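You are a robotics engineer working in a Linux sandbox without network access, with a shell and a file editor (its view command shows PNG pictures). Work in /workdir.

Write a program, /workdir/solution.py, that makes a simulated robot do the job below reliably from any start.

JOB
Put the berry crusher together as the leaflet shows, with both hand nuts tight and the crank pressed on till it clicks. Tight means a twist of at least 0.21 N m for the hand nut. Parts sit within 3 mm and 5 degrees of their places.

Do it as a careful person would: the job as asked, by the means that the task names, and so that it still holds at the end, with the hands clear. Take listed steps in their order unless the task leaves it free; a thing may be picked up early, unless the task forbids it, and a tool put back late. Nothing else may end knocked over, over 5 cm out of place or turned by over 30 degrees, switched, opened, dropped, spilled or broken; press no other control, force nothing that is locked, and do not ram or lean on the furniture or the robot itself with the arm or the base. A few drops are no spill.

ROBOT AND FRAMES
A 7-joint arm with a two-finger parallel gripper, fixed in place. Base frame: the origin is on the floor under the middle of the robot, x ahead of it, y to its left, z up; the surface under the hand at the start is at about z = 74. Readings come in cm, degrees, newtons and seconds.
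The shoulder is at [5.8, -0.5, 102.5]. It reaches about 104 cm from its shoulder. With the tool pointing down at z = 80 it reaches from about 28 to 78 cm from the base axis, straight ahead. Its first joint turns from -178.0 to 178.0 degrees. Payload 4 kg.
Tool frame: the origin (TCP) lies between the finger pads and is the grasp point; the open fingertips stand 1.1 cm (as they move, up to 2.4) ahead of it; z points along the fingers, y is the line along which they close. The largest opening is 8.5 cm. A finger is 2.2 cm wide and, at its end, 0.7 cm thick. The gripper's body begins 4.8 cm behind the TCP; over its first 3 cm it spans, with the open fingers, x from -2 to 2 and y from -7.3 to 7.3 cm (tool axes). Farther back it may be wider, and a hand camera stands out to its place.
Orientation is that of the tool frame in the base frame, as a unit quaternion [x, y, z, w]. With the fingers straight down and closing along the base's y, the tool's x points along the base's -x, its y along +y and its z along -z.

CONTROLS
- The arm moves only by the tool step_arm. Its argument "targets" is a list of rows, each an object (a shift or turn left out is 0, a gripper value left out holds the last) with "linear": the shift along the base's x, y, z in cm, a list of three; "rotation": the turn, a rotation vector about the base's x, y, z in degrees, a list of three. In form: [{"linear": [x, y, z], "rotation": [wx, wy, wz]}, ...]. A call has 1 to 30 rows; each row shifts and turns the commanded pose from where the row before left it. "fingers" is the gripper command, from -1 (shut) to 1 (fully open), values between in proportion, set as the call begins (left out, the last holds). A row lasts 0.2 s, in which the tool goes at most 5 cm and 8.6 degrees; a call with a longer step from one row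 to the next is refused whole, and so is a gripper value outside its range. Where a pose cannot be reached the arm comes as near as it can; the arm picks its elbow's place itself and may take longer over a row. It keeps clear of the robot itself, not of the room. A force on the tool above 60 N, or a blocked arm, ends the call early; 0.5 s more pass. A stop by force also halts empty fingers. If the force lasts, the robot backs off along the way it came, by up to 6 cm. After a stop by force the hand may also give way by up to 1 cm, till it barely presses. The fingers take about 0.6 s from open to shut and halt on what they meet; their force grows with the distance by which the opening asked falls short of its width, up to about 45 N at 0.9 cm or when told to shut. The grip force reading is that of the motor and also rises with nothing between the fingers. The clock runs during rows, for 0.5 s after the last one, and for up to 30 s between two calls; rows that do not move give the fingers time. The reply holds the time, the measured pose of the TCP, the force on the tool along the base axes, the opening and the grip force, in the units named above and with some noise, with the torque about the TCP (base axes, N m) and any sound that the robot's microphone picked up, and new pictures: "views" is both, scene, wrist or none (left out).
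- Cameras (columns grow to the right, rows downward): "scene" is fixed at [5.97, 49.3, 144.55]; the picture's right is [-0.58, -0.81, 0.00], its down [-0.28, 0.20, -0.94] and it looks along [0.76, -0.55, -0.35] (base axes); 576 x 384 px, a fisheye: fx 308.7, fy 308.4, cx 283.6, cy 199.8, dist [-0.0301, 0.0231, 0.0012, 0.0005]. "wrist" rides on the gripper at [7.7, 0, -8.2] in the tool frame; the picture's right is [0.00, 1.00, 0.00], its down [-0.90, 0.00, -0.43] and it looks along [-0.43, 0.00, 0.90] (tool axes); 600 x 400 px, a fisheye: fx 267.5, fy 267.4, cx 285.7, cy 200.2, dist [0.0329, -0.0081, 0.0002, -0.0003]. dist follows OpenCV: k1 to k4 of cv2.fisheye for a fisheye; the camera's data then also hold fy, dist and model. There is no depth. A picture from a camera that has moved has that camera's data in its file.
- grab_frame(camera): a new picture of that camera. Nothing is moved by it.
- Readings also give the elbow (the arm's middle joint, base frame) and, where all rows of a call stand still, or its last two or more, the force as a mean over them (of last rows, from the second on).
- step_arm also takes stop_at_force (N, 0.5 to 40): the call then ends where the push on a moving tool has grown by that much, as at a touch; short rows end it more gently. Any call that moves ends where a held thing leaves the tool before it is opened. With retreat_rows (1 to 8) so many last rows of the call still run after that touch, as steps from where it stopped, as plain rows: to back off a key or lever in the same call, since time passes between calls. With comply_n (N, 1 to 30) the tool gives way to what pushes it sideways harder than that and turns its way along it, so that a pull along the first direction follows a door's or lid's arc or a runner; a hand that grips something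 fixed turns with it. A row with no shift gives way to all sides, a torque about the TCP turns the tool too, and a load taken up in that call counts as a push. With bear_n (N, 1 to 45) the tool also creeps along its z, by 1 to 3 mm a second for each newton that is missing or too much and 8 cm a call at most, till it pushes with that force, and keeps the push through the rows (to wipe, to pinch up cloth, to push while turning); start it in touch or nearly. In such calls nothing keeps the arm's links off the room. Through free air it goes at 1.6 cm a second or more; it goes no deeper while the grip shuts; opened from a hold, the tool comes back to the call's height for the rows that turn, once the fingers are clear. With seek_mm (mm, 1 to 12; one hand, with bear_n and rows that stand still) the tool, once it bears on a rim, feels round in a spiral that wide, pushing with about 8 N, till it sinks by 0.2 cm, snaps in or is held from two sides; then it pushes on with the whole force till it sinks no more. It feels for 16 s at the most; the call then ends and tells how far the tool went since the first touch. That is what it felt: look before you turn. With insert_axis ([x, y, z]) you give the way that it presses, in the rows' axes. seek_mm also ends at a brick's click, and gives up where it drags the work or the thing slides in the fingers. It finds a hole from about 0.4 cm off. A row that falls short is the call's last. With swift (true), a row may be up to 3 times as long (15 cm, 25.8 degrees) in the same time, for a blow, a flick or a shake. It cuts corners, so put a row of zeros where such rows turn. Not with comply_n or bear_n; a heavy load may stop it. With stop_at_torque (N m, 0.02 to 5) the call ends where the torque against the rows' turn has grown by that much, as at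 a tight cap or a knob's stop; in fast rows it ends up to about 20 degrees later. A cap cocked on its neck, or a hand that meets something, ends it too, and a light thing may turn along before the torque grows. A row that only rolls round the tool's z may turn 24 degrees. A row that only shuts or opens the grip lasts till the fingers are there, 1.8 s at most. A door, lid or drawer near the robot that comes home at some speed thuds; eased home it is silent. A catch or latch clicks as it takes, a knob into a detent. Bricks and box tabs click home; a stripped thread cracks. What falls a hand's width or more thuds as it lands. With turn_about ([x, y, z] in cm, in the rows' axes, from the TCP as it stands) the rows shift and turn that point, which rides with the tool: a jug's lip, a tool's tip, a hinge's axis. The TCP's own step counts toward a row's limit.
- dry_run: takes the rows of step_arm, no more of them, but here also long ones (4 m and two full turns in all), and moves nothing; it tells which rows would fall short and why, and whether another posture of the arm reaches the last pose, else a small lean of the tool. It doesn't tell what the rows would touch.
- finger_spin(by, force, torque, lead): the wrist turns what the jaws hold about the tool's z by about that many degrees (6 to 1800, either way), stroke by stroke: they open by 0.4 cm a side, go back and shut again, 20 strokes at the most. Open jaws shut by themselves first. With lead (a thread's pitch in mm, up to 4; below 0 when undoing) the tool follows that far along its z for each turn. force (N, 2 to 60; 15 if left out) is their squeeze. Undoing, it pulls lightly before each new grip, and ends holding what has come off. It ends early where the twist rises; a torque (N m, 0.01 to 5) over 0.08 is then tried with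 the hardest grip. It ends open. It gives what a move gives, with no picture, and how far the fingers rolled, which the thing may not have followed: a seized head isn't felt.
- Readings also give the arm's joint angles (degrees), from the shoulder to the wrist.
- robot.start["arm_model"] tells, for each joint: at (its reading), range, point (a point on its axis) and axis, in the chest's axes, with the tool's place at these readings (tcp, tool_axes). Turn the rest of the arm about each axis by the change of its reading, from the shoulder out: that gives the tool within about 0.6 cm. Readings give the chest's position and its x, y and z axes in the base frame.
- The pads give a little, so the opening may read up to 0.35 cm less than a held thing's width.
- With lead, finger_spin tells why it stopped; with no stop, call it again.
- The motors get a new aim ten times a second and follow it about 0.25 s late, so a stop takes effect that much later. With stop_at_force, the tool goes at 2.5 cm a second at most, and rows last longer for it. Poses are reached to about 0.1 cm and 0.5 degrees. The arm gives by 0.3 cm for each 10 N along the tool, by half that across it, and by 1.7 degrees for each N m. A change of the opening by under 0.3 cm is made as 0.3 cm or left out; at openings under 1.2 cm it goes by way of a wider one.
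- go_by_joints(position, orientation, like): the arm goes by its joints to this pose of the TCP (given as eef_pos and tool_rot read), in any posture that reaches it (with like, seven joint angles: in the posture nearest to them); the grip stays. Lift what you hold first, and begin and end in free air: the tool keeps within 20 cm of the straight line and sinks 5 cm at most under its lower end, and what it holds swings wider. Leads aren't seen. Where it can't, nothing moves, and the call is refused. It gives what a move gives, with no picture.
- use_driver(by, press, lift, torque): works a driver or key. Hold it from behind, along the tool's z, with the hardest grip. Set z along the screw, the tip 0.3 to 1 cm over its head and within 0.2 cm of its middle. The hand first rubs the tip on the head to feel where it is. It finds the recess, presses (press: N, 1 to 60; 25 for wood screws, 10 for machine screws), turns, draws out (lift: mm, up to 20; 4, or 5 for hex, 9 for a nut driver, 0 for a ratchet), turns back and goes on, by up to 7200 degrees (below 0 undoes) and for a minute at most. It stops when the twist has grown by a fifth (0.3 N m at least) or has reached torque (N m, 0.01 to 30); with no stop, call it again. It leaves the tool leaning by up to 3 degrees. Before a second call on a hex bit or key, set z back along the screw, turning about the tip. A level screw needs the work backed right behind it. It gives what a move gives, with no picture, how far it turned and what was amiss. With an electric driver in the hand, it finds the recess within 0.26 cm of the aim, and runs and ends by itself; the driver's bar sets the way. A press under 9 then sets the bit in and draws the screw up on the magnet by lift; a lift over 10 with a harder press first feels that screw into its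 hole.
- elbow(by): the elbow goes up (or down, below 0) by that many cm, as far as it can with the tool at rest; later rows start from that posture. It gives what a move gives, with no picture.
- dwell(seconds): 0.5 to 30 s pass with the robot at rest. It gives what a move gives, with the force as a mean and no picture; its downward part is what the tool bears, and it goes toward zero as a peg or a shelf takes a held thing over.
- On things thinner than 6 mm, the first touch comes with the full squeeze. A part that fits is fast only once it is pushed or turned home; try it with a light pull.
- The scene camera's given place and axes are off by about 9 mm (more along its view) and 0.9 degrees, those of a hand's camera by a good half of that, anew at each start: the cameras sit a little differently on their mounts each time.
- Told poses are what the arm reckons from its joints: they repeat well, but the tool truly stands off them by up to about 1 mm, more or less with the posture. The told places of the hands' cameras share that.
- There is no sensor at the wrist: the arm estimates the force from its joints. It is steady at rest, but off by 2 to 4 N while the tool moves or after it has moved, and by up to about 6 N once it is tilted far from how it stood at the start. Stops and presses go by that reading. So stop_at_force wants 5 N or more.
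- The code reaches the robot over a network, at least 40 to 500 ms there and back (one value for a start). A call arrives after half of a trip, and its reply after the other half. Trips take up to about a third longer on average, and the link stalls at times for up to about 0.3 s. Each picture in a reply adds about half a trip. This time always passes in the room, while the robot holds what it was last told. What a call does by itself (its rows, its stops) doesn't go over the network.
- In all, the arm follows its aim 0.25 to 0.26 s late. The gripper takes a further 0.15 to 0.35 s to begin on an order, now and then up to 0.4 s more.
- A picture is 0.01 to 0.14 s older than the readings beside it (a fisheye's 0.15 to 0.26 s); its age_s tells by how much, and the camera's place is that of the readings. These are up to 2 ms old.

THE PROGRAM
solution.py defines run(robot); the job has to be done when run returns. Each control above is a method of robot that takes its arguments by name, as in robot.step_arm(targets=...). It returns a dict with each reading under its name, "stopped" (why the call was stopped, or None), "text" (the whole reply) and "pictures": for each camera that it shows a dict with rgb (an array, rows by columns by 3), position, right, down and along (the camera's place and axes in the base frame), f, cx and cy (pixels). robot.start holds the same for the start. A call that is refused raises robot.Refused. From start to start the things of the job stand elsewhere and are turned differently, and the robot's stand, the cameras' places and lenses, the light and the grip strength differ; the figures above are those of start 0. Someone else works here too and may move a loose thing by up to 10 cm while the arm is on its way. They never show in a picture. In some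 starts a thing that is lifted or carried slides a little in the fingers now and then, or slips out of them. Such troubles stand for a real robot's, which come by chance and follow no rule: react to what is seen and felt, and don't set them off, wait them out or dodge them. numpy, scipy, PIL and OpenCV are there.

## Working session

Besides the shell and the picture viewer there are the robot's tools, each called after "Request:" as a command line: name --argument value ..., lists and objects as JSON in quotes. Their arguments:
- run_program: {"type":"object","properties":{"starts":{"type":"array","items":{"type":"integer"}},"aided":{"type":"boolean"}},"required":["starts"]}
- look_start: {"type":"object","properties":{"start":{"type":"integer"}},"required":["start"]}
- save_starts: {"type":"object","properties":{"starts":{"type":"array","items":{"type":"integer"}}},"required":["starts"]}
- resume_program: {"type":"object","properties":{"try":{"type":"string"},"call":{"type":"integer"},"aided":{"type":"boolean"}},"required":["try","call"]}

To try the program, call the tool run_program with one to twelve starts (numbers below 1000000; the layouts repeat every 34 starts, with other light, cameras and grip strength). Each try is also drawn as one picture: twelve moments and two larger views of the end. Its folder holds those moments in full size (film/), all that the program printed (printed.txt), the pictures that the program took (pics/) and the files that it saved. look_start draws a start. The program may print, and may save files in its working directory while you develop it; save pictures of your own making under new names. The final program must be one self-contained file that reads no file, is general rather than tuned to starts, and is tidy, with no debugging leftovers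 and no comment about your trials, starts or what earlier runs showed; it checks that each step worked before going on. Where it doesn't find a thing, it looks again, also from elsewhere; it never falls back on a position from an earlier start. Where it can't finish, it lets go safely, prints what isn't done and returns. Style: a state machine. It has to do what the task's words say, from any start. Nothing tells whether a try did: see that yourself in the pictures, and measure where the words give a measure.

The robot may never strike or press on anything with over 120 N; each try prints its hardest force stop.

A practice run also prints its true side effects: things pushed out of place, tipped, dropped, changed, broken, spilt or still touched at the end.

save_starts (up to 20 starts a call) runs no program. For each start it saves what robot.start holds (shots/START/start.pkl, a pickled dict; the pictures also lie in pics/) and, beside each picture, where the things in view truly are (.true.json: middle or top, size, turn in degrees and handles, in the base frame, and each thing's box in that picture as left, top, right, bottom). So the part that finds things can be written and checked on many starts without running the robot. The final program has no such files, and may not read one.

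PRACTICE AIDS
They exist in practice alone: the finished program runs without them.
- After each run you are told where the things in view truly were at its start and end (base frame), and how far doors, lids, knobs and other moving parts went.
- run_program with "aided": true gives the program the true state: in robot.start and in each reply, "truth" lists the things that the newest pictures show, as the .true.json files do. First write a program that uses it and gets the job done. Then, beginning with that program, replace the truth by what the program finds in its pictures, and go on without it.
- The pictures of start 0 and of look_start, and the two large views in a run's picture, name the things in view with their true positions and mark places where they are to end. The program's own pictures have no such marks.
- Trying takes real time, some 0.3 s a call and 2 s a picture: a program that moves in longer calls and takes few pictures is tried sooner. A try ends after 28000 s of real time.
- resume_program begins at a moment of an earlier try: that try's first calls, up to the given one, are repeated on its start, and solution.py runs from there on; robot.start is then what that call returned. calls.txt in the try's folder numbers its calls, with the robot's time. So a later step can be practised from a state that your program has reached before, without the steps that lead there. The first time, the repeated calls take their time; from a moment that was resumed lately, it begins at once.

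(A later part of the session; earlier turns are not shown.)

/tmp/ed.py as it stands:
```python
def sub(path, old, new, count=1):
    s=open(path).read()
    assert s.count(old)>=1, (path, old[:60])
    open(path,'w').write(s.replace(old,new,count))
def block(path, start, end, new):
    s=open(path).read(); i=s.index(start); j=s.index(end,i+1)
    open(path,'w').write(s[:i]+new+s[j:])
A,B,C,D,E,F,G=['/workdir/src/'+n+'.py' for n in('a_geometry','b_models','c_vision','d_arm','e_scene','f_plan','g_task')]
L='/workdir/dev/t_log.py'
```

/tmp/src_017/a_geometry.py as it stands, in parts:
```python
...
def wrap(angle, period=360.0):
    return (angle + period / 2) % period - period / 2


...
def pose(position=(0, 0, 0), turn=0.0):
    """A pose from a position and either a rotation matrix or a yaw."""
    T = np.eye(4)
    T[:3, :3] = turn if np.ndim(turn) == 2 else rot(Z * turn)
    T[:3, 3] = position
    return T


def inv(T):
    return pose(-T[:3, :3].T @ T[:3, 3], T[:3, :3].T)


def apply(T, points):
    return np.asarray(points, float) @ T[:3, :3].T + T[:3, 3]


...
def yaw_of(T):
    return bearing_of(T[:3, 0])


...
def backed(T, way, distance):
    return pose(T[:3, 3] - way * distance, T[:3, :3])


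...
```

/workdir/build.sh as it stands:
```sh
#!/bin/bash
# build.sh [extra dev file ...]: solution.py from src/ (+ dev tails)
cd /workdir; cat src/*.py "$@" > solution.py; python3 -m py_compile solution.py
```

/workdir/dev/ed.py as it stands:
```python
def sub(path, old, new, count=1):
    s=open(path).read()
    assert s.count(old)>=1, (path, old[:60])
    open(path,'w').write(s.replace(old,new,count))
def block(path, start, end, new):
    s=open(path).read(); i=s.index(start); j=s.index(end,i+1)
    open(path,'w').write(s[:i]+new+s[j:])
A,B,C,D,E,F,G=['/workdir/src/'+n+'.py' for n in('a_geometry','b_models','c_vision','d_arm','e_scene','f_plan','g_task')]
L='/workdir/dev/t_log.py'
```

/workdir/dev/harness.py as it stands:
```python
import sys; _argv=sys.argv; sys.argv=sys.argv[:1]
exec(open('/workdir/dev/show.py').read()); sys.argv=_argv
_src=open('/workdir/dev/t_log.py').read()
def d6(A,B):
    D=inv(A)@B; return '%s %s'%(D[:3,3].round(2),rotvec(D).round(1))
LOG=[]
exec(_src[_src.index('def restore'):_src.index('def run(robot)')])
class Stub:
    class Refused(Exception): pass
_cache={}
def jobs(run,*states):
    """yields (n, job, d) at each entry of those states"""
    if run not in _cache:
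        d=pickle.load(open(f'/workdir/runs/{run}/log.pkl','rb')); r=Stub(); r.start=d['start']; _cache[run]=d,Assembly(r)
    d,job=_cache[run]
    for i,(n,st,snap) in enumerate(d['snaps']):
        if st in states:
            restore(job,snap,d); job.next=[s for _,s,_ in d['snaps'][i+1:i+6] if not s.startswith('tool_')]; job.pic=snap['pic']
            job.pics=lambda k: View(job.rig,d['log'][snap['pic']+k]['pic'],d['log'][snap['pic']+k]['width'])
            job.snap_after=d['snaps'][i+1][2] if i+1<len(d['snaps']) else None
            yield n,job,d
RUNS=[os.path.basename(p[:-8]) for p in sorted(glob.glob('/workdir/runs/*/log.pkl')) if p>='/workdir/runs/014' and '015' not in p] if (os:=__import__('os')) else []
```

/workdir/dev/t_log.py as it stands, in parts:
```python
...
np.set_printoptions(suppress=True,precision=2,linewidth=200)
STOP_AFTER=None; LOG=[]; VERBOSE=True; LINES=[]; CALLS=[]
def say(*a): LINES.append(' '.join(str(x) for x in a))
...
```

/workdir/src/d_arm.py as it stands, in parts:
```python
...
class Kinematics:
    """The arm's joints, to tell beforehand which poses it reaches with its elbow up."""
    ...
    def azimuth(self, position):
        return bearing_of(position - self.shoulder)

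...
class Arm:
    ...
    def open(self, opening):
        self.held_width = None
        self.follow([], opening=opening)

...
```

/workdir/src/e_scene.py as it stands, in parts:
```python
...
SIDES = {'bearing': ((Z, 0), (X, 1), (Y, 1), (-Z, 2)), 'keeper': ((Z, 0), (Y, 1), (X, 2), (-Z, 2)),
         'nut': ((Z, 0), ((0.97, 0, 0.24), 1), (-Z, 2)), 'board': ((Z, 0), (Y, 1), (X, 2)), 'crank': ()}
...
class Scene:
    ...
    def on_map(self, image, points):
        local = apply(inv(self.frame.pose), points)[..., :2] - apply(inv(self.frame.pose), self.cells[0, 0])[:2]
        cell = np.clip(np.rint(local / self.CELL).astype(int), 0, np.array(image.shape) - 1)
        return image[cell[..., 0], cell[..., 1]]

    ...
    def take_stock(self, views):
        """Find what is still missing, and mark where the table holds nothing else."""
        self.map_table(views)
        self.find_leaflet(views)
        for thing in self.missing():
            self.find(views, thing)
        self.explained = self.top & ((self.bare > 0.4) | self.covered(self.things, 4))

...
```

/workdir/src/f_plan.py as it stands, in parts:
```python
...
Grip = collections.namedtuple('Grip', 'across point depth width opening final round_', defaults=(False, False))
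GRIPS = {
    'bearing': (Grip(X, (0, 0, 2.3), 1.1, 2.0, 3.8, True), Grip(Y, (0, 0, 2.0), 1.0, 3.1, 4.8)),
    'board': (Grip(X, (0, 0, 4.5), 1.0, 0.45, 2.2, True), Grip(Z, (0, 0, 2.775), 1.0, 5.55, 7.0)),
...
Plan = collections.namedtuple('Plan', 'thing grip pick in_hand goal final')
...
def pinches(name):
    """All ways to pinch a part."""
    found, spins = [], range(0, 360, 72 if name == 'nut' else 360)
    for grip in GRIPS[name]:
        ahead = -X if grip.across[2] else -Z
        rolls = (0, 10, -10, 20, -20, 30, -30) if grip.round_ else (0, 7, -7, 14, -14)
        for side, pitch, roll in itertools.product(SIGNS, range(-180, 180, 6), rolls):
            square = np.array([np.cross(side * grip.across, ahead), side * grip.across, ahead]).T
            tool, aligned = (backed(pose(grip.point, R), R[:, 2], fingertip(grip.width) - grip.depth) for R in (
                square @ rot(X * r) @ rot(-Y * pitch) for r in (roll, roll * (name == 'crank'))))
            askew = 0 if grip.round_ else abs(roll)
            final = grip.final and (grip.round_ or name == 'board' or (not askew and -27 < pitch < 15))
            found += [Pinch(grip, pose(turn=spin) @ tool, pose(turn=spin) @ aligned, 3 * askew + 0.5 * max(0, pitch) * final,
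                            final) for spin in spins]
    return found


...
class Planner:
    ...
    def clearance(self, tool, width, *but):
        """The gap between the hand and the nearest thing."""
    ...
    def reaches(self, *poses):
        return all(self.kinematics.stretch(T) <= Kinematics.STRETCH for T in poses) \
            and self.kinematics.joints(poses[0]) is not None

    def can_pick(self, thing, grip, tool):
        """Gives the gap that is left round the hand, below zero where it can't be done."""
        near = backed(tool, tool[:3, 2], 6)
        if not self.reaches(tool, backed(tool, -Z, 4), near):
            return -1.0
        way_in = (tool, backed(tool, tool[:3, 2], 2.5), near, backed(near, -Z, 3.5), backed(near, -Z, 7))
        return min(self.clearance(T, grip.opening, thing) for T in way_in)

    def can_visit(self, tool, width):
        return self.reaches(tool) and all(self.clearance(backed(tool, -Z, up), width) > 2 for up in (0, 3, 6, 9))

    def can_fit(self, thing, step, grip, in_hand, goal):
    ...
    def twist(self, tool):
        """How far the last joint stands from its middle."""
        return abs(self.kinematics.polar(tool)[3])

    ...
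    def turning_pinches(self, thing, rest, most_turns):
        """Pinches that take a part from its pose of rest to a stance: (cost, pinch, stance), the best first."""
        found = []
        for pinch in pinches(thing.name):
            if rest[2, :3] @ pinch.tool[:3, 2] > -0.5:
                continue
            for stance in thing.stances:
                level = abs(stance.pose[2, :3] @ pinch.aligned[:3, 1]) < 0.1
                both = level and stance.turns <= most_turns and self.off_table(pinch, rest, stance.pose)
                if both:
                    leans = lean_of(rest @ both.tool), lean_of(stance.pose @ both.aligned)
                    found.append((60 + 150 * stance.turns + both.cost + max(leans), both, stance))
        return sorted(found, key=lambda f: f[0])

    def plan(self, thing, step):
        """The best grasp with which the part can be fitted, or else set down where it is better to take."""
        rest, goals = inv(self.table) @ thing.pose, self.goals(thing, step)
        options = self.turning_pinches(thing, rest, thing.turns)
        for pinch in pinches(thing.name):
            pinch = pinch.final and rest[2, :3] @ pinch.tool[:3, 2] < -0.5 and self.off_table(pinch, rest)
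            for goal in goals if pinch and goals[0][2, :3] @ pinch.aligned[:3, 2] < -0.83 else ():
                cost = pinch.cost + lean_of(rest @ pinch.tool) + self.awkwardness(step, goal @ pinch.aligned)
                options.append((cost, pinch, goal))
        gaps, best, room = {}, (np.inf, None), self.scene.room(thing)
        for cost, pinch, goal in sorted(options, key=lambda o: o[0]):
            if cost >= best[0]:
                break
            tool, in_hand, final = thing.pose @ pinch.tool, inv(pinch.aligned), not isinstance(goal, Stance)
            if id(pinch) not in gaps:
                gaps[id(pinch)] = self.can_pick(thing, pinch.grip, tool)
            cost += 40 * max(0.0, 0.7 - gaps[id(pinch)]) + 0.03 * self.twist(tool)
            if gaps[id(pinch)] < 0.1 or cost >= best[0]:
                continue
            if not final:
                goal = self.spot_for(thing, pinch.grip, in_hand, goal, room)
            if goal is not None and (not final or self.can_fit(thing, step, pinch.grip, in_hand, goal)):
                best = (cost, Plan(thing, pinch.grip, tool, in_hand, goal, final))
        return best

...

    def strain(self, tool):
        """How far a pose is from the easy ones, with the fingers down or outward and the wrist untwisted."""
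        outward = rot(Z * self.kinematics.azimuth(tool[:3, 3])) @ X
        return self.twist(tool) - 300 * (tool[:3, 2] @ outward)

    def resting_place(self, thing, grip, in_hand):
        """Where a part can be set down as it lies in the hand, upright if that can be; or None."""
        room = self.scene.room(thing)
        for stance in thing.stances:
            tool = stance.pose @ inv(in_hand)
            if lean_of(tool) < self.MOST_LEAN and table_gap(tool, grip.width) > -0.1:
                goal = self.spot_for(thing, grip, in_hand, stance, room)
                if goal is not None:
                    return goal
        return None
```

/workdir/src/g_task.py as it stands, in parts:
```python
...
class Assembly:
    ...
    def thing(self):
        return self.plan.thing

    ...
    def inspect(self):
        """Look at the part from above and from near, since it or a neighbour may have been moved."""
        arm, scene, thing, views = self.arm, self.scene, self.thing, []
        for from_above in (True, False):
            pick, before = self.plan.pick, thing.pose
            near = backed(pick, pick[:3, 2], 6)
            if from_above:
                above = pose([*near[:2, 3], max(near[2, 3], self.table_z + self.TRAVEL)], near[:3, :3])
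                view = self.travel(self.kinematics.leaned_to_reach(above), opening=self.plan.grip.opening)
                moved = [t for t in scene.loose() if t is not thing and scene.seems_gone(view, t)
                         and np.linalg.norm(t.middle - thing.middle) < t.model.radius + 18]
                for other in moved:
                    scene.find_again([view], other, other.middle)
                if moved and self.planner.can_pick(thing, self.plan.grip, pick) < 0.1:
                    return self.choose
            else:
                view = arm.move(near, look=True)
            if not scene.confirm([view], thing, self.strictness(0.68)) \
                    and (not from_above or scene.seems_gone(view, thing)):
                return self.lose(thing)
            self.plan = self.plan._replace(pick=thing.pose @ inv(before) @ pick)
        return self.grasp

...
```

```bash
cd /workdir && python3 - <<'P'
exec(open('/workdir/dev/ed.py').read())
sub(F,"if grip.round_ else (0, 7, -7, 14, -14)","if grip.round_ else (0, 7, -7, 14, -14) if grip.width < 5 else (0,)")
block(F,"    def can_pick(","    def can_visit",'''    def can_pick(self, thing, grip, tool, least=0.1):
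        """Gives the gap that is left round the hand, or 0 where it is under the least or the arm doesn't reach."""
        near, gap = backed(tool, tool[:3, 2], 6), np.inf
        if max(map(self.kinematics.stretch, (tool, backed(tool, -Z, 4), near))) > Kinematics.STRETCH:
            return 0.0
        for T in (tool, backed(tool, tool[:3, 2], 2.5), near, backed(near, -Z, 3.5), backed(near, -Z, 7)):
            gap = min(gap, self.clearance(T, grip.opening, thing))
            if gap < least:
                return 0.0
        return gap if self.reaches(tool) else 0.0

''')
block(F,"        gaps, best, room = {}","    def strain",'''        gaps, searches, best = {}, collections.Counter(), (np.inf, None)
        for cost, pinch, goal in sorted(options, key=lambda o: o[0]):
            if cost >= best[0]:
                break
            tool, in_hand, final = thing.pose @ pinch.tool, inv(pinch.aligned), not isinstance(goal, Stance)
            if id(pinch) not in gaps:
                gaps[id(pinch)] = self.can_pick(thing, pinch.grip, tool)
            cost += 40 * max(0.0, 0.7 - gaps[id(pinch)]) + 0.03 * self.twist(tool)
            if not gaps[id(pinch)] or cost >= best[0] or searches[id(goal)] >= 4:
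                continue
            if not final:
                searches[id(goal)] += 1
                goal = self.spot_for(thing, pinch.grip, in_hand, goal)
            if goal is not None and (not final or self.can_fit(thing, step, pinch.grip, in_hand, goal)):
                best = (cost, Plan(thing, pinch.grip, tool, in_hand, goal, final))
        return best

    def spot_for(self, thing, grip, in_hand, stance):
        """A pose on bare table, in easy reach, at which a part can be set down in this stance and taken anew."""
        scene, room = self.scene, self.scene.room(thing)
        onward = [pinch for _, pinch, _ in self.turning_pinches(thing, stance.pose, stance.turns - 1)[:6]]
        half = np.ptp(apply(stance.pose, thing.model.vertices)[:, :2], axis=0) / 2
        radius = np.linalg.norm((scene.cells - self.kinematics.shoulder)[..., :2], axis=2)
        cost = np.linalg.norm(scene.cells - thing.middle, axis=2) - 6 * np.minimum(room, half.max() + 4)
        cost[(room < half.min() + 1.5) | (radius < 36) | (radius > 68)] = np.inf
        while np.isfinite(cost.min()):
            spot = scene.cells[np.unravel_index(cost.argmin(), cost.shape)]
            goals = [pose(spot, self.kinematics.azimuth(spot) + yaw) @ stance.pose for yaw in range(0, 360, 20)]
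            for goal in sorted(goals, key=lambda g: self.strain(g @ inv(in_hand))):
                if scene.on_map(room, apply(goal, thing.model.vertices)).min() >= 1.5 \\
                        and self.can_pick(thing, grip, goal @ inv(in_hand), 0.5) \\
                        and (not onward or any(self.can_pick(thing, p.grip, goal @ p.tool, 0.7) for p in onward)):
                    return goal
            cost[np.linalg.norm(scene.cells - spot, axis=2) < 4] = np.inf
        return None

''')
sub(F,"        room = self.scene.room(thing)\n        for stance in thing.stances:","        for stance in thing.stances:")
sub(F,"self.spot_for(thing, grip, in_hand, stance, room)","self.spot_for(thing, grip, in_hand, stance)")
sub(G,"if moved and self.planner.can_pick(thing, self.plan.grip, pick) < 0.1:","if moved and not self.planner.can_pick(thing, self.plan.grip, pick):")
P
(timeout 500 python3 dev/chain.py bearing > /tmp/c1.txt 2>&1 & timeout 500 python3 dev/chain.py board,keeper,nut,"idle roller","drive roller" > /tmp/c2.txt 2>&1; wait); cat /tmp/c1.txt /tmp/c2.txt
```

```text
start47 bearing [1 0 0] r70: 36/54 0/0 (2s) | [0 1 0] r71: 36/54 0/0 (0s) | [ 0  0 -1] r74: 42/48 42/48 0/0 (10s)
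start47 bearing [1 0 0] r67: 36/54 0/0 (0s) | [0 1 0] r62: 0/0 42/48 0/0 (2s) | [ 0  0 -1] r69: 6/6 42/48 42/48 0/0 (5s)
start47 bearing [1 0 0] r68: 42/48 0/0 (0s) | [0 1 0] r78: 36/54 0/0 (0s) | [ 0  0 -1] r73: 48/42 42/48 6/6 (18s)
start47 bearing [1 0 0] r76: 36/36 42/48 0/0 (4s) | [0 1 0] r75: 12/12 36/54 0/0 (1s) | [ 0  0 -1] r82: 54/36 36/54 0/0 (13s)
start35 bearing [1 0 0] r48: 6/6 42/48 12/12 (1s) | [0 1 0] r49: 6/6 42/48 0/0 (1s) | [ 0  0 -1] r45: 0/0 0/0 0/0 0/0 0/0 0/0 LOOP (40s)
start35 bearing [1 0 0] r52: 18/18 42/48 0/0 (1s) | [0 1 0] r53: 0/0 42/48 0/0 (1s) | [ 0  0 -1] r49: 0/0 0/0 0/0 0/0 0/0 0/0 LOOP (71s)
start35 bearing [1 0 0] r67: 12/12 42/48 0/0 (2s) | [0 1 0] r71: 0/0 42/48 0/0 (2s) | [ 0  0 -1] r74: 6/6 42/48 42/48 0/0 (5s)
start35 bearing [1 0 0] r62: 12/12 42/48 0/0 (1s) | [0 1 0] r69: 0/0 42/48 0/0 (2s) | [ 0  0 -1] r66: 0/0 42/48 42/48 0/0 (2s)
start5 bearing [1 0 0] r52: 0/0 42/48 0/0 (1s) | [0 1 0] r60: 42/48 0/0 (0s) | [ 0  0 -1] r60: 48/42 42/48 0/0 (2s)
start5 bearing [1 0 0] r60: 12/12 42/48 0/0 (2s) | [0 1 0] r59: 12/12 36/54 0/0 (1s) | [ 0  0 -1] r58: 36/54 42/48 0/0 (1s)
start5 bearing [1 0 0] r60: 0/0 42/48 0/0 (0s) | [0 1 0] r64: 42/48 0/0 (0s) | [ 0  0 -1] r61: 42/48 42/48 0/0 (3s)
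start5 bearing [1 0 0] r83: 36/54 0/0 (0s) | [0 1 0] r83: 24/24 42/48 0/0 (0s) | [ 0  0 -1] r79: 30/30 42/48 42/48 0/0 (4s)
start23 bearing [1 0 0] r49: 0/0 42/48 0/0 (1s) | [0 1 0] r53: 36/54 0/0 (0s) | [ 0  0 -1] r50: 42/48 42/48 0/0 (0s)
start23 bearing [1 0 0] r48: 42/48 12/12 (0s) | [0 1 0] r57: FAIL (0s) | [ 0  0 -1] r51: 42/48 42/48 0/0 (3s)
start23 bearing [1 0 0] r63: 48/42 0/0 (0s) | [0 1 0] r63: 0/0 36/54 0/0 (2s) | [ 0  0 -1] r63: 0/0 42/48 42/48 0/0 (2s)
start23 bearing [1 0 0] r85: FAIL (0s) | [0 1 0] r86: 30/30 42/48 0/0 (1s) | [ 0  0 -1] r80: FAIL (0s)
start47 board [0 1 0] r80: 54/36 0/0 (0s) | [1 0 0] r68: FAIL (0s)
start47 board [0 1 0] r66: 0/0 48/42 0/0 (1s) | [1 0 0] r82: FAIL (0s)
start47 idle roller [0 0 1] r62: 0/0 (0s)
start47 drive roller [0 0 1] r64: 0/0 (0s)
start47 keeper [0 1 0] r61: 0/0 42/48 0/0 (4s) | [1 0 0] r70: 42/48 42/48 0/0 (6s) | [ 0  0 -1] r65: 36/54 36/54 0/0 (3s)
start47 keeper [0 1 0] r38: 42/48 0/0 (1s) | [1 0 0] r40: 42/48 48/42 0/0 (2s) | [ 0  0 -1] r46: 37/54 42/48 0/0 (2s)
start47 nut [1 0 0] r74: 37/42 0/0 (1s) | [ 0  0 -1] r65: 48/56 40/36 0/0 (6s)
start47 nut [1 0 0] r80: 32/32 40/36 0/0 (1s) | [ 0  0 -1] r70: 54/50 34/42 0/0 (1s)
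start5 board [0 1 0] r54: 48/42 0/0 (0s) | [1 0 0] r54: 42/48 48/42 0/0 (1s)
start5 board [0 1 0] r46: 42/48 0/0 (0s) | [1 0 0] r64: FAIL (0s)
start5 idle roller [0 0 1] r56: 0/0 (0s)
start5 drive roller [0 0 1] r83: 32/12 (0s)
start5 keeper [0 1 0] r50: 0/0 42/48 0/0 (1s) | [1 0 0] r50: 42/48 36/54 0/0 (1s) | [ 0  0 -1] r52: 42/48 48/42 0/0 (0s)
start5 keeper [0 1 0] r53: 42/48 0/0 (0s) | [1 0 0] r46: 42/48 36/54 0/0 (3s) | [ 0  0 -1] r45: 42/48 42/48 0/0 (4s)
start5 nut [1 0 0] r72: 40/36 0/0 (1s) | [ 0  0 -1] r73: 54/50 34/42 0/0 (2s)
start5 nut [1 0 0] r75: 37/42 0/0 (1s) | [ 0  0 -1] r72: 54/50 40/36 0/0 (1s)
start23 board [0 1 0] r56: 0/0 48/42 6/6 (1s) | [1 0 0] r78: FAIL (0s)
```

```bash
cd /workdir && python3 - <<'P'
exec(open('/workdir/dev/ed.py').read())
block(F,"        while np.isfinite(cost.min()):","    def strain",'''        second_best = None
        while np.isfinite(cost.min()):
            spot = scene.cells[np.unravel_index(cost.argmin(), cost.shape)]
            goals = [pose(spot, self.kinematics.azimuth(spot) + yaw) @ stance.pose for yaw in range(0, 360, 20)]
            for goal in sorted(goals, key=lambda g: self.strain(g @ inv(in_hand))):
                if scene.on_map(room, apply(goal, thing.model.vertices)).min() >= 1.5 \\
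                        and self.can_pick(thing, grip, goal @ inv(in_hand), 0.5):
                    if not onward or any(self.can_pick(thing, p.grip, goal @ p.tool, 0.7) for p in onward):
                        return goal
                    if second_best is None and stance.turns != thing.turns:
                        second_best = goal
            cost[np.linalg.norm(scene.cells - spot, axis=2) < 4] = np.inf
        return second_best

''')
sub(F,"""    'bearing': (Grip(X, (0, 0, 2.3), 1.1, 2.0, 3.8, True), Grip(Y, (0, 0, 2.0), 1.0, 3.1, 4.8)),""","""    'bearing': (Grip(X, (0, 0, 2.3), 1.1, 2.0, 3.8, True), Grip(Y, (0, 0, 2.0), 1.0, 3.1, 4.8),
                Grip(Z, (0, 0, 1.71), 1.0, 3.4, 5.0)),""")
P
./build.sh dev/t_log.py; (timeout 400 python3 dev/chain.py bearing > /tmp/c1.txt 2>&1 & timeout 400 python3 dev/detect.py ../runs/009_start{0,2,6,11} > /tmp/c2.txt 2>&1; wait); grep -h "FAIL\|LOOP" /tmp/c1.txt; cat /tmp/c2.txt | cut -c1-250 | head -70; echo '017_start35 54 look_for' > dev/resume.txt
```

```text
start23 bearing [1 0 0] r85: 30/30 42/48 0/0 (1s) | [0 1 0] r86: 30/30 42/48 0/0 (1s) | [ 0  0 -1] r80: FAIL (0s)
Traceback (most recent call last):
  File "/workdir/dev/detect.py", line 6, in <module>
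    d,rig,views=load_survey(path); rig.table_colour=views[1][1].table; views=[v for n,v in views[1:]]
                ~~~~~~~~~~~^^^^^^
  File "<string>", line 7, in load_survey
FileNotFoundError: [Errno 2] No such file or directory: '../runs/009_start0/survey.pkl'
```

```bash
cd /workdir && cat > dev/resurvey.py <<'P'
exec(open('/workdir/dev/harness.py').read())
for run in sys.argv[1:] or RUNS:
    for n,job,d in jobs(run,'choose'):
        sc=job.scene; old=[(t.name,t.pose) for t in sc.things]; t0=time.time()
        for t in sc.things[1:]: t.pose=None
        sc.take_stock(job.views); out=[]
        for t in sc.things[2:]:
            if t.pose is None: out.append(t.name+' MISSING'); continue
            e=min((np.linalg.norm(t.pose[:3,3]-T[:3,3]),abs(wrap(yaw_of(t.pose)-yaw_of(T),t.period))) for nm,T in old if nm==t.name and T is not None)
            if e[0]>0.15 or e[1]>3: out.append('%s %.2f %.0f'%(t.name,*e))
        print(run,'%.0fs'%(time.time()-t0),out,flush=True); break
P
python3 dev/resurvey.py
```

```text
014_start2 12s []
014_start9 10s []
016_start1 10s []
016_start13 10s []
016_start23 10s []
016_start5 14s []
017_start35 10s []
017_start47 11s []
```

```bash
cd /workdir && python3 - <<'P'
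exec(open('/workdir/dev/ed.py').read())
P
printf '017_start35 54 look_for\nglobals().update(STOP_AFTER=4)\n' > dev/resume.txt; sed -n 50,57p runs/017_start35/calls.txt | cut -c1-150
```

```text
50 141.6 s step_arm
51 143.1 s step_arm
52 144.7 s step_arm
53 146.0 s step_arm
54 147.3 s step_arm
55 149.6 s step_arm
56 154.4 s step_arm
57 160.7 s step_arm
```

Request:
resume_program --try "017_start35" --call 54

```text
start 35: the program ran to its end; ended at 299 s after 53 calls; force stops 0; side effects: none; picture: runs/018_start35/film.png
truly, at the start (base frame, cm): brass bearing middle [74.6, -19.7, 75.7], turned -137.0 degrees; brass bearing middle [52.4, 6.3, 75.7], turned -36.0 degrees; brass bearing middle [56.5, -3.9, 75.7], turned 98.0 degrees; brass bearing middle [51.5, -11.6, 75.7], turned 10.0 degrees; splash board middle [59.7, 40.9, 77.6], turned 15.0 degrees; splash board middle [60.8, 36.6, 77.6], turned 15.0 degrees; long drive roller middle [64.7, -28.5, 77.2], turned -17.0 degrees; black idle roller middle [57.8, -25.3, 77.2], turned -17.0 degrees; keeper bar middle [79.2, -26.2, 74.9], turned -177.0 degrees; keeper bar middle [76.9, 24.7, 74.9], turned -17.0 degrees; red hopper middle [59.5, 20.0, 77.6], turned 9.0 degrees; hand nut middle [74.9, -37.4, 75.3], turned 83.0 degrees; hand nut middle [73.0, 10.9, 75.3], turned 155.0 degrees; red crank middle [52.4, -48.7, 79.6], turned -97.0 degrees; roller cradle middle [61.5, -26.5, 75.8], turned -107.0 degrees
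truly, at the end (base frame, cm): brass bearing middle [66.7, -8.3, 83.5], turned -90.0 degrees; brass bearing middle [71.4, 2.3, 83.5], turned -90.0 degrees; brass bearing middle [66.7, 2.3, 83.5], turned 90.0 degrees; brass bearing middle [71.4, -8.3, 83.5], turned 90.0 degrees; splash board middle [59.7, 40.9, 77.6], turned 15.0 degrees; splash board middle [60.8, 36.6, 77.6], turned 15.0 degrees; long drive roller middle [64.7, -28.5, 77.2], turned -17.0 degrees; black idle roller middle [57.8, -25.3, 77.2], turned -17.0 degrees; keeper bar middle [79.2, -26.2, 74.9], turned -177.0 degrees; keeper bar middle [76.9, 24.7, 74.9], turned -17.0 degrees; red hopper middle [59.5, 20.0, 77.6], turned 9.0 degrees; hand nut middle [74.9, -37.4, 75.3], turned 83.0 degrees; hand nut middle [73.0, 10.9, 75.3], turned 155.0 degrees; red crank middle [52.4, -48.7, 79.6], turned -97.0 degrees; roller cradle middle [61.5, -26.5, 75.8], turned -107.0 degrees; leaflet middle [93.7, -13.4, 87.3], turned -94.0 degrees
left 10 cpu 14 look_for#54(bearing)
```

```bash
cd /workdir; dev/lg 018_start35 54 110 | cut -c1-200;  python3 - <<'P'
import pickle
d=pickle.load(open('/workdir/runs/018_start35/log.pkl','rb')); print([(e['n'],e['state']) for e in d['log'] if e['n']>54])
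P
```

```text
> look_for #54 t=147 bearing
 found (array([ 70.41, -17.94, 75.63]), array([-0., 1., 0.]), -101) last [ 74.58 -19.81 88.87] cpu 2.2
> examine #56 t=155 bearing
 found (array([ 70.35, -17.98, 75.65]), array([0., 1., 0.]), -100) last [ 74.58 -19.81 88.87] cpu 2.3
> choose #60 t=178 bearing
 at [53.78 1.38 75.77] final True lean 12/12 cpu 2.2
 q 0.85 [53.78 1.27 75.77] 100.6
 #65 {fingers: -1.0} 1 z 77.71 F [0.29, 0.68, 1.35] Tz -0.1 w 2.0 g 31.8 |
 gripped [-0.05 -0.02 -0. ] [ 0. 0. -0.1] w 2.0 [0.9 0.9 0.79]
 hold slid False [-0. 0. -0.] [ 0. 0. -0.] [0.97 0.74 0.79] was 0.97
 frame_here [-0.04 -0.03 -0.03] [0. 0. 0.] off [ 0.01 0.05 -0.02] [ 0. -0. -0.]
 #69 {saf: 16} 14 z 85.52 F [-2.1, 0.3, 6.0] Tz -0.04 w 2.0 g 32.0 |
 left -0.01 off [ 0.01 -0.01 0.01] [-0.1 -0. -0. ]
 seated 0.82 [-0.02 0.03 -0. ] [ 0.1 -0. 0.3] proud 0.70 at 0.6
> choose #71 t=208 bearing
 at [ 70.35 -17.98 75.65] final False up [0. 1. 0.] -> [0. 1. 0.] at [ 55.57 -12.17 75.62] lean 0/0 cpu 1.9
 q 0.92 [ 70.36 -17.81 75.65] -99.6
 #76 {fingers: -1.0} 1 z 77.03 F [0.6, 1.07, 1.7] Tz 0.08 w 3.37 g 31.7 |
 gripped [ 0. -0.01 0.02] [ 0. -0. -0.1] w 3.37 [0.9 0.96 0.77]
 hold slid False [ 0. -0. 0.] [ 0. -0. 0.] [0.97 0.93 0.77] was 0.97
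> set_down #79 t=231 bearing
 #80 {saf: 7} 8 z 77.02 F [-1.9, 0.9, 6.8] Tz -0.14 w 3.37 g 32.3 |
 left 0.03 off [ 0.08 0.02 -0.03] [-0. 0. -0.]
> choose #82 t=237 bearing
 at [ 54.57 -13.56 75.62] final False up [0. 1. 0.] -> [0. 0. 1.] at [ 54.57 -13.56 74.04] lean 42/48 cpu 0.3
 q 0.84 [ 54.75 -13.62 75.62] -35.7
 #87 {fingers: -1.0} 1 z 76.62 F [-0.22, 0.23, 1.07] Tz -0.07 w 2.0 g 31.9 |
 gripped [0.02 0.02 0.1 ] [-0. 0. 0.] w 2.0 [0.91 0.96 0.86]
 hold slid False [ 0. -0. 0.] [ 0. -0. -0.] [0.82 0.95 0.86] was 0.82
> set_down #92 t=263 bearing
 #93 {saf: 7} 8 z 77.38 F [0.3, 1.2, 2.1] Tz -0.09 w 2.0 g 31.6 | stopped in row 8: forceg
 left 0.11 off [-0.16 -0.09 0.01] [-0. 0.1 -0.2]
> choose #95 t=269 bearing
 at [ 54.57 -13.56 75.75] final True lean 0/0 cpu 0.0
 q 0.87 [ 54.74 -13.64 75.75] 144.3
 #100 {fingers: -1.0} 1 z 77.70 F [0.81, -0.13, 0.7] Tz -0.14 w 2.0 g 31.9 |
 gripped [ 0.08 -0.01 -0.01] [0. 0. 0.] w 2.0 [0.82 0.96 0.8 ]
 hold slid False [0. 0. 0.] [-0. 0. 0.] [0.91 0.81 0.8 ] was 0.91
 frame_here [-0.02 -0.07 -0.03] [-0. -0. -0.1] off [-0.02 0.04 0.08] [ 0.1 -0.1 -0.4]
 #105 {saf: 16} 14 z 85.49 F [-2.1, 0.5, 5.8] Tz 0.01 w 2.0 g 31.6 |
 left -0.03 off [-0.01 0.03 0.03] [ 0.1 -0.1 -0.4]
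 seated 0.78 [ 0.06 -0.02 -0. ] [-0.1 0.1 0. ] proud 0.69 at 0.6
[(55, 'look_for'), (56, 'look_for'), (58, 'examine'), (59, 'examine'), (60, 'examine'), (61, 'inspect'), (62, 'inspect'), (65, 'grasp'), (67, 'carry'), (71, 'release'), (72, 'inspect'), (73, 'inspect'), (76, 'grasp'), (78, 'carry'), (82, 'release'), (83, 'inspect'), (84, 'inspect'), (87, 'grasp'), (91, 'carry'), (95, 'release'), (96, 'inspect'), (97, 'inspect'), (100, 'grasp'), (103, 'carry'), (107, 'release')]
```

```bash
cd /workdir
sed -i 's/^STOP_AFTER=None/STOP_AFTER=10/' dev/t_log.py && ./build.sh dev/t_log.py
```

```text
(no output)
```

Request:
run_program --starts '[44,45,46,50,59,60,61,67,37,38,41,42]'

```text
start 44: the program ran to its end; ended at 714 s after 214 calls; force stops 0; side effects: none; picture: runs/019_start44/film.png
truly, at the start (base frame, cm): brass bearing middle [58.4, -9.8, 75.7], turned 97.0 degrees; brass bearing middle [49.2, 19.4, 75.7], turned -38.0 degrees; brass bearing middle [45.2, -16.0, 75.7], turned -119.0 degrees; brass bearing middle [43.9, -2.3, 75.7], turned -130.0 degrees; splash board middle [47.6, 52.1, 77.6], turned 0.0 degrees; splash board middle [47.7, 47.7, 77.6], turned 0.0 degrees; long drive roller middle [66.4, -25.1, 77.2], turned 4.0 degrees; black idle roller middle [58.7, -24.7, 77.2], turned 4.0 degrees; keeper bar middle [47.7, -26.9, 74.9], turned 65.0 degrees; keeper bar middle [42.7, 12.3, 74.9], turned 171.0 degrees; red hopper middle [52.1, 32.9, 77.6], turned 3.0 degrees; hand nut middle [51.3, -10.0, 75.3], turned -104.0 degrees; hand nut middle [70.5, 47.2, 75.3], turned -102.0 degrees; red crank middle [56.6, -40.2, 79.6], turned -78.0 degrees; roller cradle middle [62.6, -24.4, 75.8], turned -86.0 degrees
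truly, at the end (base frame, cm): brass bearing middle [61.4, 1.7, 83.5], turned 90.0 degrees; brass bearing middle [56.7, 12.3, 83.5], turned -90.0 degrees; brass bearing middle [61.4, 12.3, 83.5], turned -90.0 degrees; brass bearing middle [56.7, 1.7, 83.5], turned -90.0 degrees; splash board middle [53.5, 7.1, 82.4], turned 90.0 degrees; splash board middle [65.7, 7.3, 82.5], turned 62.0 degrees; long drive roller middle [56.7, 6.0, 83.5], turned 0.0 degrees; black idle roller middle [61.4, 7.0, 83.5], turned -180.0 degrees; keeper bar middle [59.1, 12.2, 85.2], turned 90.0 degrees; keeper bar middle [59.1, 1.6, 85.2], turned 90.0 degrees; red hopper middle [52.1, 32.9, 77.6], turned 3.0 degrees; hand nut middle [51.3, -10.0, 75.3], turned -104.0 degrees; hand nut middle [70.5, 47.2, 75.3], turned -102.0 degrees; red crank middle [56.6, -40.2, 79.6], turned -78.0 degrees; leaflet middle [88.0, -5.7, 87.3], turned -94.0 degrees; roller cradle middle [62.5, -24.4, 75.8], turned -86.0 degrees
left 4 cpu 82 slid#67(board 0.47 1) slid#68(board 0.23 0) slid#85(board 0.34 17) unjam#91(board) slid#92(board 2.09 22) set_aside#92(board) withdraw#104(board) look_for#106(board) slid#147(board 0.04 0) unjam#176(idle roller) slid#188(drive roller 0.12 0)

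start 45: the program ran to its end; ended at 379 s after 101 calls; force stops 0; side effects: none; picture: runs/019_start45/film.png
truly, at the start (base frame, cm): brass bearing middle [58.1, -10.4, 75.7], turned -175.0 degrees; brass bearing middle [52.3, 7.7, 75.7], turned 32.0 degrees; brass bearing middle [57.6, 13.7, 75.7], turned 160.0 degrees; brass bearing middle [70.7, -10.7, 75.7], turned 51.0 degrees; splash board middle [61.1, 46.0, 77.6], turned -18.0 degrees; splash board middle [59.7, 41.8, 77.6], turned -18.0 degrees; long drive roller middle [66.5, -23.9, 77.2], turned 1.0 degrees; black idle roller middle [58.9, -23.1, 77.2], turned 1.0 degrees; keeper bar middle [73.2, -24.8, 74.9], turned 19.0 degrees; keeper bar middle [70.1, 32.4, 74.9], turned 153.0 degrees; red hopper middle [58.5, 25.8, 77.6], turned 2.0 degrees; hand nut middle [69.8, -36.7, 75.3], turned 50.0 degrees; hand nut middle [82.7, 33.3, 75.3], turned 14.0 degrees; red crank middle [53.5, -42.1, 79.6], turned -86.0 degrees
truly, at the end (base frame, cm): brass bearing middle [71.4, -3.3, 83.5], turned -90.0 degrees; brass bearing middle [71.4, 7.3, 83.5], turned 90.0 degrees; brass bearing middle [56.4, 16.8, 76.0], turned -137.0 degrees; brass bearing middle [66.7, 7.3, 83.5], turned 90.0 degrees; splash board middle [61.1, 46.0, 77.6], turned -18.0 degrees; splash board middle [59.7, 41.8, 77.6], turned -18.0 degrees; long drive roller middle [66.5, -23.9, 77.2], turned 1.0 degrees; black idle roller middle [58.9, -23.1, 77.2], turned 1.0 degrees; keeper bar middle [73.2, -24.8, 74.9], turned 19.0 degrees; keeper bar middle [70.1, 32.4, 74.9], turned 153.0 degrees; red hopper middle [58.5, 25.8, 77.6], turned 2.0 degrees; hand nut middle [69.8, -36.7, 75.3], turned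 50.0 degrees; hand nut middle [82.7, 33.3, 75.3], turned 14.0 degrees; red crank middle [53.5, -42.1, 79.6], turned -86.0 degrees; board stand middle [60.4, 43.9, 75.2], turned -108.0 degrees
Stopped: finding the bearing did not work in 9 tries. Not fitted: bearing, board, board, idle roller, drive roller, keeper, keeper, nut, nut, hopper, crank
left 11 cpu 73 dropped#55(bearing) look_for#56(bearing) look_for#58(bearing) look_for#60(bearing) look_for#65(bearing) look_for#75(bearing) look_for#83(bearing) look_for#87(bearing) look_for#89(bearing) look_for#97(bearing) look_for#99(bearing)

start 46: the program ran to its end; ended at 414 s after 139 calls; force stops 0; side effects: none; picture: runs/019_start46/film.png
truly, at the start (base frame, cm): brass bearing middle [55.3, 9.9, 75.7], turned 130.0 degrees; brass bearing middle [48.9, -36.6, 75.7], turned 7.0 degrees; brass bearing middle [41.1, -11.3, 75.7], turned -9.0 degrees; brass bearing middle [58.5, 0.9, 75.7], turned 117.0 degrees; splash board middle [52.2, 24.6, 77.6], turned 24.0 degrees; splash board middle [54.0, 20.6, 77.6], turned 24.0 degrees; long drive roller middle [61.4, -54.7, 77.2], turned 9.0 degrees; black idle roller middle [53.7, -54.9, 77.2], turned 9.0 degrees; keeper bar middle [66.3, -32.6, 74.9], turned -31.0 degrees; keeper bar middle [67.1, -13.9, 74.9], turned -162.0 degrees; red hopper middle [42.3, 1.7, 77.6], turned 4.0 degrees; hand nut middle [40.7, -42.5, 75.3], turned 94.0 degrees; hand nut middle [72.7, 13.3, 75.3], turned 144.0 degrees; red crank middle [38.7, -66.1, 79.6], turned -95.0 degrees; roller cradle middle [57.6, -54.3, 75.8], turned -81.0 degrees; leaflet middle [83.9, -27.3, 87.3], turned -97.0 degrees
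truly, at the end (base frame, cm): brass bearing middle [56.4, -28.3, 83.5], turned 90.0 degrees; brass bearing middle [51.7, -28.3, 83.5], turned 90.0 degrees; brass bearing middle [56.4, -17.7, 83.5], turned 90.0 degrees; splash board middle [48.5, -23.1, 82.4], turned -90.0 degrees; splash board middle [59.5, -23.1, 82.4], turned -90.0 degrees; long drive roller middle [51.7, -23.9, 83.5], turned 180.0 degrees; black idle roller middle [56.4, -23.0, 83.5], turned 0.0 degrees; keeper bar middle [54.1, -28.4, 85.2], turned -90.0 degrees; keeper bar middle [54.1, -17.8, 85.2], turned -90.0 degrees; red hopper middle [42.3, 1.7, 77.6], turned 4.0 degrees; hand nut middle [40.7, -42.5, 75.3], turned 94.0 degrees; hand nut middle [72.7, 13.3, 75.3], turned 144.0 degrees; red crank middle [38.7, -66.1, 79.6], turned -95.0 degrees; roller cradle middle [57.5, -54.3, 75.8], turned -81.0 degrees; leaflet middle [83.9, -27.3, 87.3], turned -97.0 degrees; crank rest middle [38.8, -64.5, 77.9], turned -95.0 degrees
left 4 cpu 70 dropped#67(board) look_for#68(board) slid#78(board 0.28 0) slid#102(idle roller 0.30 0) slid#113(drive roller 0.30 1)

start 50: the simulator could not run this start; take another

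start 59: the program ran to its end; ended at 384 s after 131 calls; force stops 0; side effects: none; picture: runs/019_start59/film.png
truly, at the start (base frame, cm): brass bearing middle [78.2, 16.9, 75.7], turned 146.0 degrees; brass bearing middle [75.3, 24.7, 75.7], turned 99.0 degrees; brass bearing middle [73.0, -35.4, 75.7], turned 75.0 degrees; brass bearing middle [66.2, -22.8, 75.7], turned 135.0 degrees; splash board middle [49.2, 31.4, 77.6], turned -31.0 degrees; splash board middle [46.9, 27.6, 77.6], turned -31.0 degrees; long drive roller middle [59.0, -34.9, 77.2], turned 1.0 degrees; black idle roller middle [51.3, -34.0, 77.2], turned 1.0 degrees; keeper bar middle [42.4, -41.6, 74.9], turned -76.0 degrees; keeper bar middle [68.2, 11.7, 74.9], turned -96.0 degrees; red hopper middle [49.0, 10.9, 77.6], turned 6.0 degrees; hand nut middle [44.3, -19.4, 75.3], turned -36.0 degrees; hand nut middle [59.9, 44.7, 75.3], turned -63.0 degrees; red crank middle [44.2, -53.5, 79.6], turned -111.0 degrees; roller cradle middle [55.2, -34.0, 75.8], turned -89.0 degrees
truly, at the end (base frame, cm): brass bearing middle [56.7, -13.3, 83.5], turned 90.0 degrees; brass bearing middle [61.4, -13.3, 83.5], turned 90.0 degrees; brass bearing middle [56.7, -2.7, 83.5], turned 90.0 degrees; brass bearing middle [61.4, -2.7, 83.5], turned 90.0 degrees; splash board middle [53.5, -8.1, 82.4], turned -90.0 degrees; splash board middle [64.5, -8.1, 82.4], turned -90.0 degrees; long drive roller middle [56.7, -9.0, 83.5], turned 0.0 degrees; black idle roller middle [61.4, -8.0, 83.5], turned 0.0 degrees; keeper bar middle [59.1, -13.4, 85.2], turned -90.0 degrees; keeper bar middle [59.1, -2.7, 85.2], turned -90.0 degrees; red hopper middle [49.0, 10.9, 77.6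], turned 6.0 degrees; hand nut middle [44.3, -19.4, 75.3], turned -36.0 degrees; hand nut middle [59.9, 44.7, 75.3], turned -63.0 degrees; red crank middle [44.2, -53.5, 79.6], turned -111.0 degrees; roller cradle middle [55.1, -33.9, 75.8], turned -89.0 degrees; leaflet middle [94.1, -9.3, 87.3], turned -92.0 degrees
left 4 cpu 64

start 60: the program ran to its end; ended at 351 s after 125 calls; force stops 0; side effects: none; picture: runs/019_start60/film.png
truly, at the start (base frame, cm): brass bearing middle [74.6, 5.0, 75.7], turned 156.0 degrees; brass bearing middle [78.0, -7.5, 75.7], turned 18.0 degrees; brass bearing middle [48.8, -17.8, 75.7], turned 2.0 degrees; brass bearing middle [48.4, -3.2, 75.7], turned 137.0 degrees; splash board middle [49.8, 35.7, 77.6], turned 8.0 degrees; splash board middle [50.3, 31.4, 77.6], turned 8.0 degrees; long drive roller middle [76.4, -29.2, 77.2], turned -15.0 degrees; black idle roller middle [69.3, -26.2, 77.2], turned -15.0 degrees; keeper bar middle [54.0, -22.8, 74.9], turned -79.0 degrees; keeper bar middle [54.4, 7.0, 74.9], turned -87.0 degrees; red hopper middle [54.3, 18.7, 77.6], turned 98.0 degrees; hand nut middle [48.1, -49.8, 75.3], turned 154.0 degrees; hand nut middle [80.6, 10.1, 75.3], turned -23.0 degrees; red crank middle [60.9, -43.6, 79.6], turned -109.0 degrees; crank rest middle [61.4, -42.1, 77.9], turned -109.0 degrees
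truly, at the end (base frame, cm): brass bearing middle [61.7, -2.7, 83.5], turned 90.0 degrees; brass bearing middle [66.4, -2.7, 83.5], turned 90.0 degrees; splash board middle [58.5, -8.0, 82.4], turned -90.0 degrees; splash board middle [69.5, -8.1, 82.4], turned -90.0 degrees; long drive roller middle [61.6, -9.1, 83.5], turned 0.0 degrees; black idle roller middle [66.4, -8.0, 83.5], turned 0.0 degrees; keeper bar middle [64.1, -13.3, 85.2], turned -90.0 degrees; keeper bar middle [64.1, -2.7, 85.2], turned -90.0 degrees; red hopper middle [54.3, 18.7, 77.6], turned 98.0 degrees; hand nut middle [48.1, -49.8, 75.3], turned 154.0 degrees; hand nut middle [80.6, 10.1, 75.3], turned -23.0 degrees; red crank middle [60.9, -43.6, 79.6], turned -109.0 degrees; roller cradle middle [72.8, -27.2, 75.8], turned -105.0 degrees; crank rest middle [61.4, -42.1, 77.9], turned -109.0 degrees; leaflet middle [97.1, -5.8, 87.3], turned -97.0 degrees
left 4 cpu 65 slid#88(idle roller 0.12 0)

start 61: the simulator could not run this start; take another

start 67: the simulator could not run this start; take another

start 37: the program ran to its end; ended at 545 s after 172 calls; force stops 0; side effects: none; picture: runs/019_start37/film.png
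truly, at the start (base frame, cm): brass bearing middle [70.7, -17.8, 75.7], turned 77.0 degrees; brass bearing middle [75.1, 20.4, 75.7], turned -132.0 degrees; brass bearing middle [48.1, -10.3, 75.7], turned -83.0 degrees; brass bearing middle [50.4, -3.1, 75.7], turned -118.0 degrees; splash board middle [52.6, 39.2, 77.6], turned 5.0 degrees; splash board middle [53.0, 34.8, 77.6], turned 5.0 degrees; long drive roller middle [63.6, -23.6, 77.2], turned -8.0 degrees; black idle roller middle [56.2, -21.6, 77.2], turned -8.0 degrees; keeper bar middle [48.9, -29.6, 74.9], turned 165.0 degrees; keeper bar middle [66.2, 28.1, 74.9], turned 2.0 degrees; red hopper middle [52.7, 15.9, 77.6], turned 8.0 degrees; hand nut middle [46.0, -22.0, 75.3], turned -4.0 degrees; hand nut middle [75.0, 15.2, 75.3], turned -138.0 degrees; red crank middle [60.3, -45.3, 79.6], turned -56.0 degrees; roller cradle middle [60.1, -22.1, 75.8], turned -98.0 degrees
truly, at the end (base frame, cm): brass bearing middle [66.4, 2.3, 83.5], turned 90.0 degrees; brass bearing middle [61.6, -8.4, 83.5], turned -90.0 degrees; brass bearing middle [61.7, 2.3, 83.5], turned 90.0 degrees; brass bearing middle [66.4, -8.3, 83.5], turned 90.0 degrees; splash board middle [58.5, -3.1, 82.4], turned -90.0 degrees; splash board middle [69.5, -3.1, 82.4], turned -90.0 degrees; long drive roller middle [61.7, -4.1, 83.5], turned 0.0 degrees; black idle roller middle [66.4, -3.1, 83.5], turned 0.0 degrees; keeper bar middle [64.1, 2.3, 85.2], turned -90.0 degrees; keeper bar middle [64.1, -8.4, 85.2], turned -90.0 degrees; red hopper middle [52.7, 15.9, 77.6], turned 8.0 degrees; hand nut middle [46.0, -22.0, 75.3], turned -4.0 degrees; hand nut middle [75.0, 15.2, 75.3], turned -138.0 degrees; red crank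 middle [60.3, -45.3, 79.6], turned -56.0 degrees; roller cradle middle [59.9, -22.0, 75.8], turned -98.0 degrees; leaflet middle [89.7, -12.2, 87.3], turned -85.0 degrees
left 4 cpu 82 slid#21(bearing 0.57 0) dropped#61(bearing) look_for#62(bearing) look_for#140(keeper) look_for#142(keeper) look_for#144(keeper) look_for#149(keeper) slid#168(keeper 0.10 0)

start 38: the program ran to its end; ended at 374 s after 128 calls; force stops 0; side effects: none; picture: runs/019_start38/film.png
truly, at the start (base frame, cm): brass bearing middle [47.1, -15.9, 75.7], turned 67.0 degrees; brass bearing middle [48.9, -10.6, 75.7], turned 45.0 degrees; brass bearing middle [73.6, -20.7, 75.7], turned 68.0 degrees; brass bearing middle [47.9, -3.4, 75.7], turned 26.0 degrees; splash board middle [63.7, 38.3, 77.6], turned -14.0 degrees; splash board middle [62.6, 34.0, 77.6], turned -14.0 degrees; long drive roller middle [70.6, -36.4, 77.2], turned -19.0 degrees; black idle roller middle [63.7, -33.0, 77.2], turned -19.0 degrees; keeper bar middle [50.6, -35.2, 74.9], turned -46.0 degrees; keeper bar middle [75.8, 5.1, 74.9], turned 8.0 degrees; red hopper middle [51.3, 13.7, 77.6], turned -10.0 degrees; hand nut middle [52.5, -28.5, 75.3], turned 177.0 degrees; hand nut middle [68.1, 7.1, 75.3], turned 87.0 degrees; red crank middle [57.0, -50.0, 79.6], turned -129.0 degrees
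truly, at the end (base frame, cm): brass bearing middle [61.6, -13.3, 83.5], turned 90.0 degrees; brass bearing middle [61.7, -2.7, 83.5], turned -90.0 degrees; brass bearing middle [66.4, -2.7, 83.5], turned 90.0 degrees; brass bearing middle [66.4, -13.3, 83.5], turned 90.0 degrees; splash board middle [58.5, -8.1, 82.4], turned -90.0 degrees; splash board middle [69.5, -8.1, 82.4], turned -90.0 degrees; long drive roller middle [61.7, -9.1, 83.5], turned 180.0 degrees; black idle roller middle [66.4, -8.1, 83.5], turned 0.0 degrees; keeper bar middle [64.1, -2.7, 85.2], turned -90.0 degrees; keeper bar middle [64.0, -13.3, 85.2], turned 90.0 degrees; red hopper middle [51.3, 13.7, 77.6], turned -10.0 degrees; hand nut middle [52.5, -28.5, 75.3], turned 177.0 degrees; hand nut middle [68.1, 7.1, 75.3], turned 87.0 degrees; red crank middle [57.0, -50.0, 79.6], turned -129.0 degrees; roller cradle middle [67.2, -34.2, 75.8], turned -109.0 degrees; leaflet middle [92.1, -13.4, 87.3], turned -97.0 degrees
left 4 cpu 67

start 41: the program ran to its end; ended at 367 s after 129 calls; force stops 0; side effects: none; picture: runs/019_start41/film.png
truly, at the start (base frame, cm): brass bearing middle [43.0, 18.8, 75.7], turned -68.0 degrees; brass bearing middle [40.5, 56.0, 75.7], turned 29.0 degrees; brass bearing middle [53.8, 12.5, 75.7], turned -25.0 degrees; brass bearing middle [62.3, -4.1, 75.7], turned -176.0 degrees; splash board middle [12.8, 50.1, 77.6], turned 43.0 degrees; splash board middle [15.8, 47.0, 77.6], turned 43.0 degrees; long drive roller middle [71.1, 7.2, 77.2], turned 45.0 degrees; black idle roller middle [64.9, 2.6, 77.2], turned 45.0 degrees; keeper bar middle [72.6, 16.8, 74.9], turned -156.0 degrees; keeper bar middle [47.8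, 44.3, 74.9], turned -168.0 degrees; red hopper middle [31.1, 37.9, 77.6], turned 53.0 degrees; hand nut middle [42.2, 63.2, 75.3], turned -165.0 degrees; red crank middle [75.6, -10.0, 79.6], turned -52.0 degrees; board stand middle [14.3, 48.5, 75.2], turned -47.0 degrees
truly, at the end (base frame, cm): brass bearing middle [56.5, 23.6, 83.5], turned -45.0 degrees; brass bearing middle [52.4, 34.4, 83.5], turned -45.0 degrees; brass bearing middle [49.0, 31.1, 83.5], turned 135.0 degrees; splash board middle [50.6, 25.1, 82.4], turned -45.0 degrees; splash board middle [58.4, 32.8, 82.4], turned -45.0 degrees; long drive roller middle [53.5, 26.6, 83.5], turned 45.0 degrees; black idle roller middle [56.2, 30.7, 83.5], turned 45.0 degrees; keeper bar middle [58.3, 25.2, 85.2], turned -45.0 degrees; keeper bar middle [50.8, 32.8, 85.2], turned 135.0 degrees; red hopper middle [31.1, 37.9, 77.6], turned 53.0 degrees; hand nut middle [60.2, 19.8, 75.3], turned 3.0 degrees; hand nut middle [42.2, 63.2, 75.3], turned -165.0 degrees; red crank middle [75.6, -10.0, 79.6], turned -52.0 degrees; roller cradle middle [67.6, 5.2, 75.8], turned -45.0 degrees; leaflet middle [73.3, 53.1, 87.3], turned -35.0 degrees; crank rest middle [74.6, -8.7, 77.9], turned -52.0 degrees
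left 4 cpu 73 slid#70(board 0.11 0) slid#81(board 0.09 0) slid#114(keeper 0.11 0) slid#125(keeper 0.09 0)

start 42: the simulator could not run this start; take another
```

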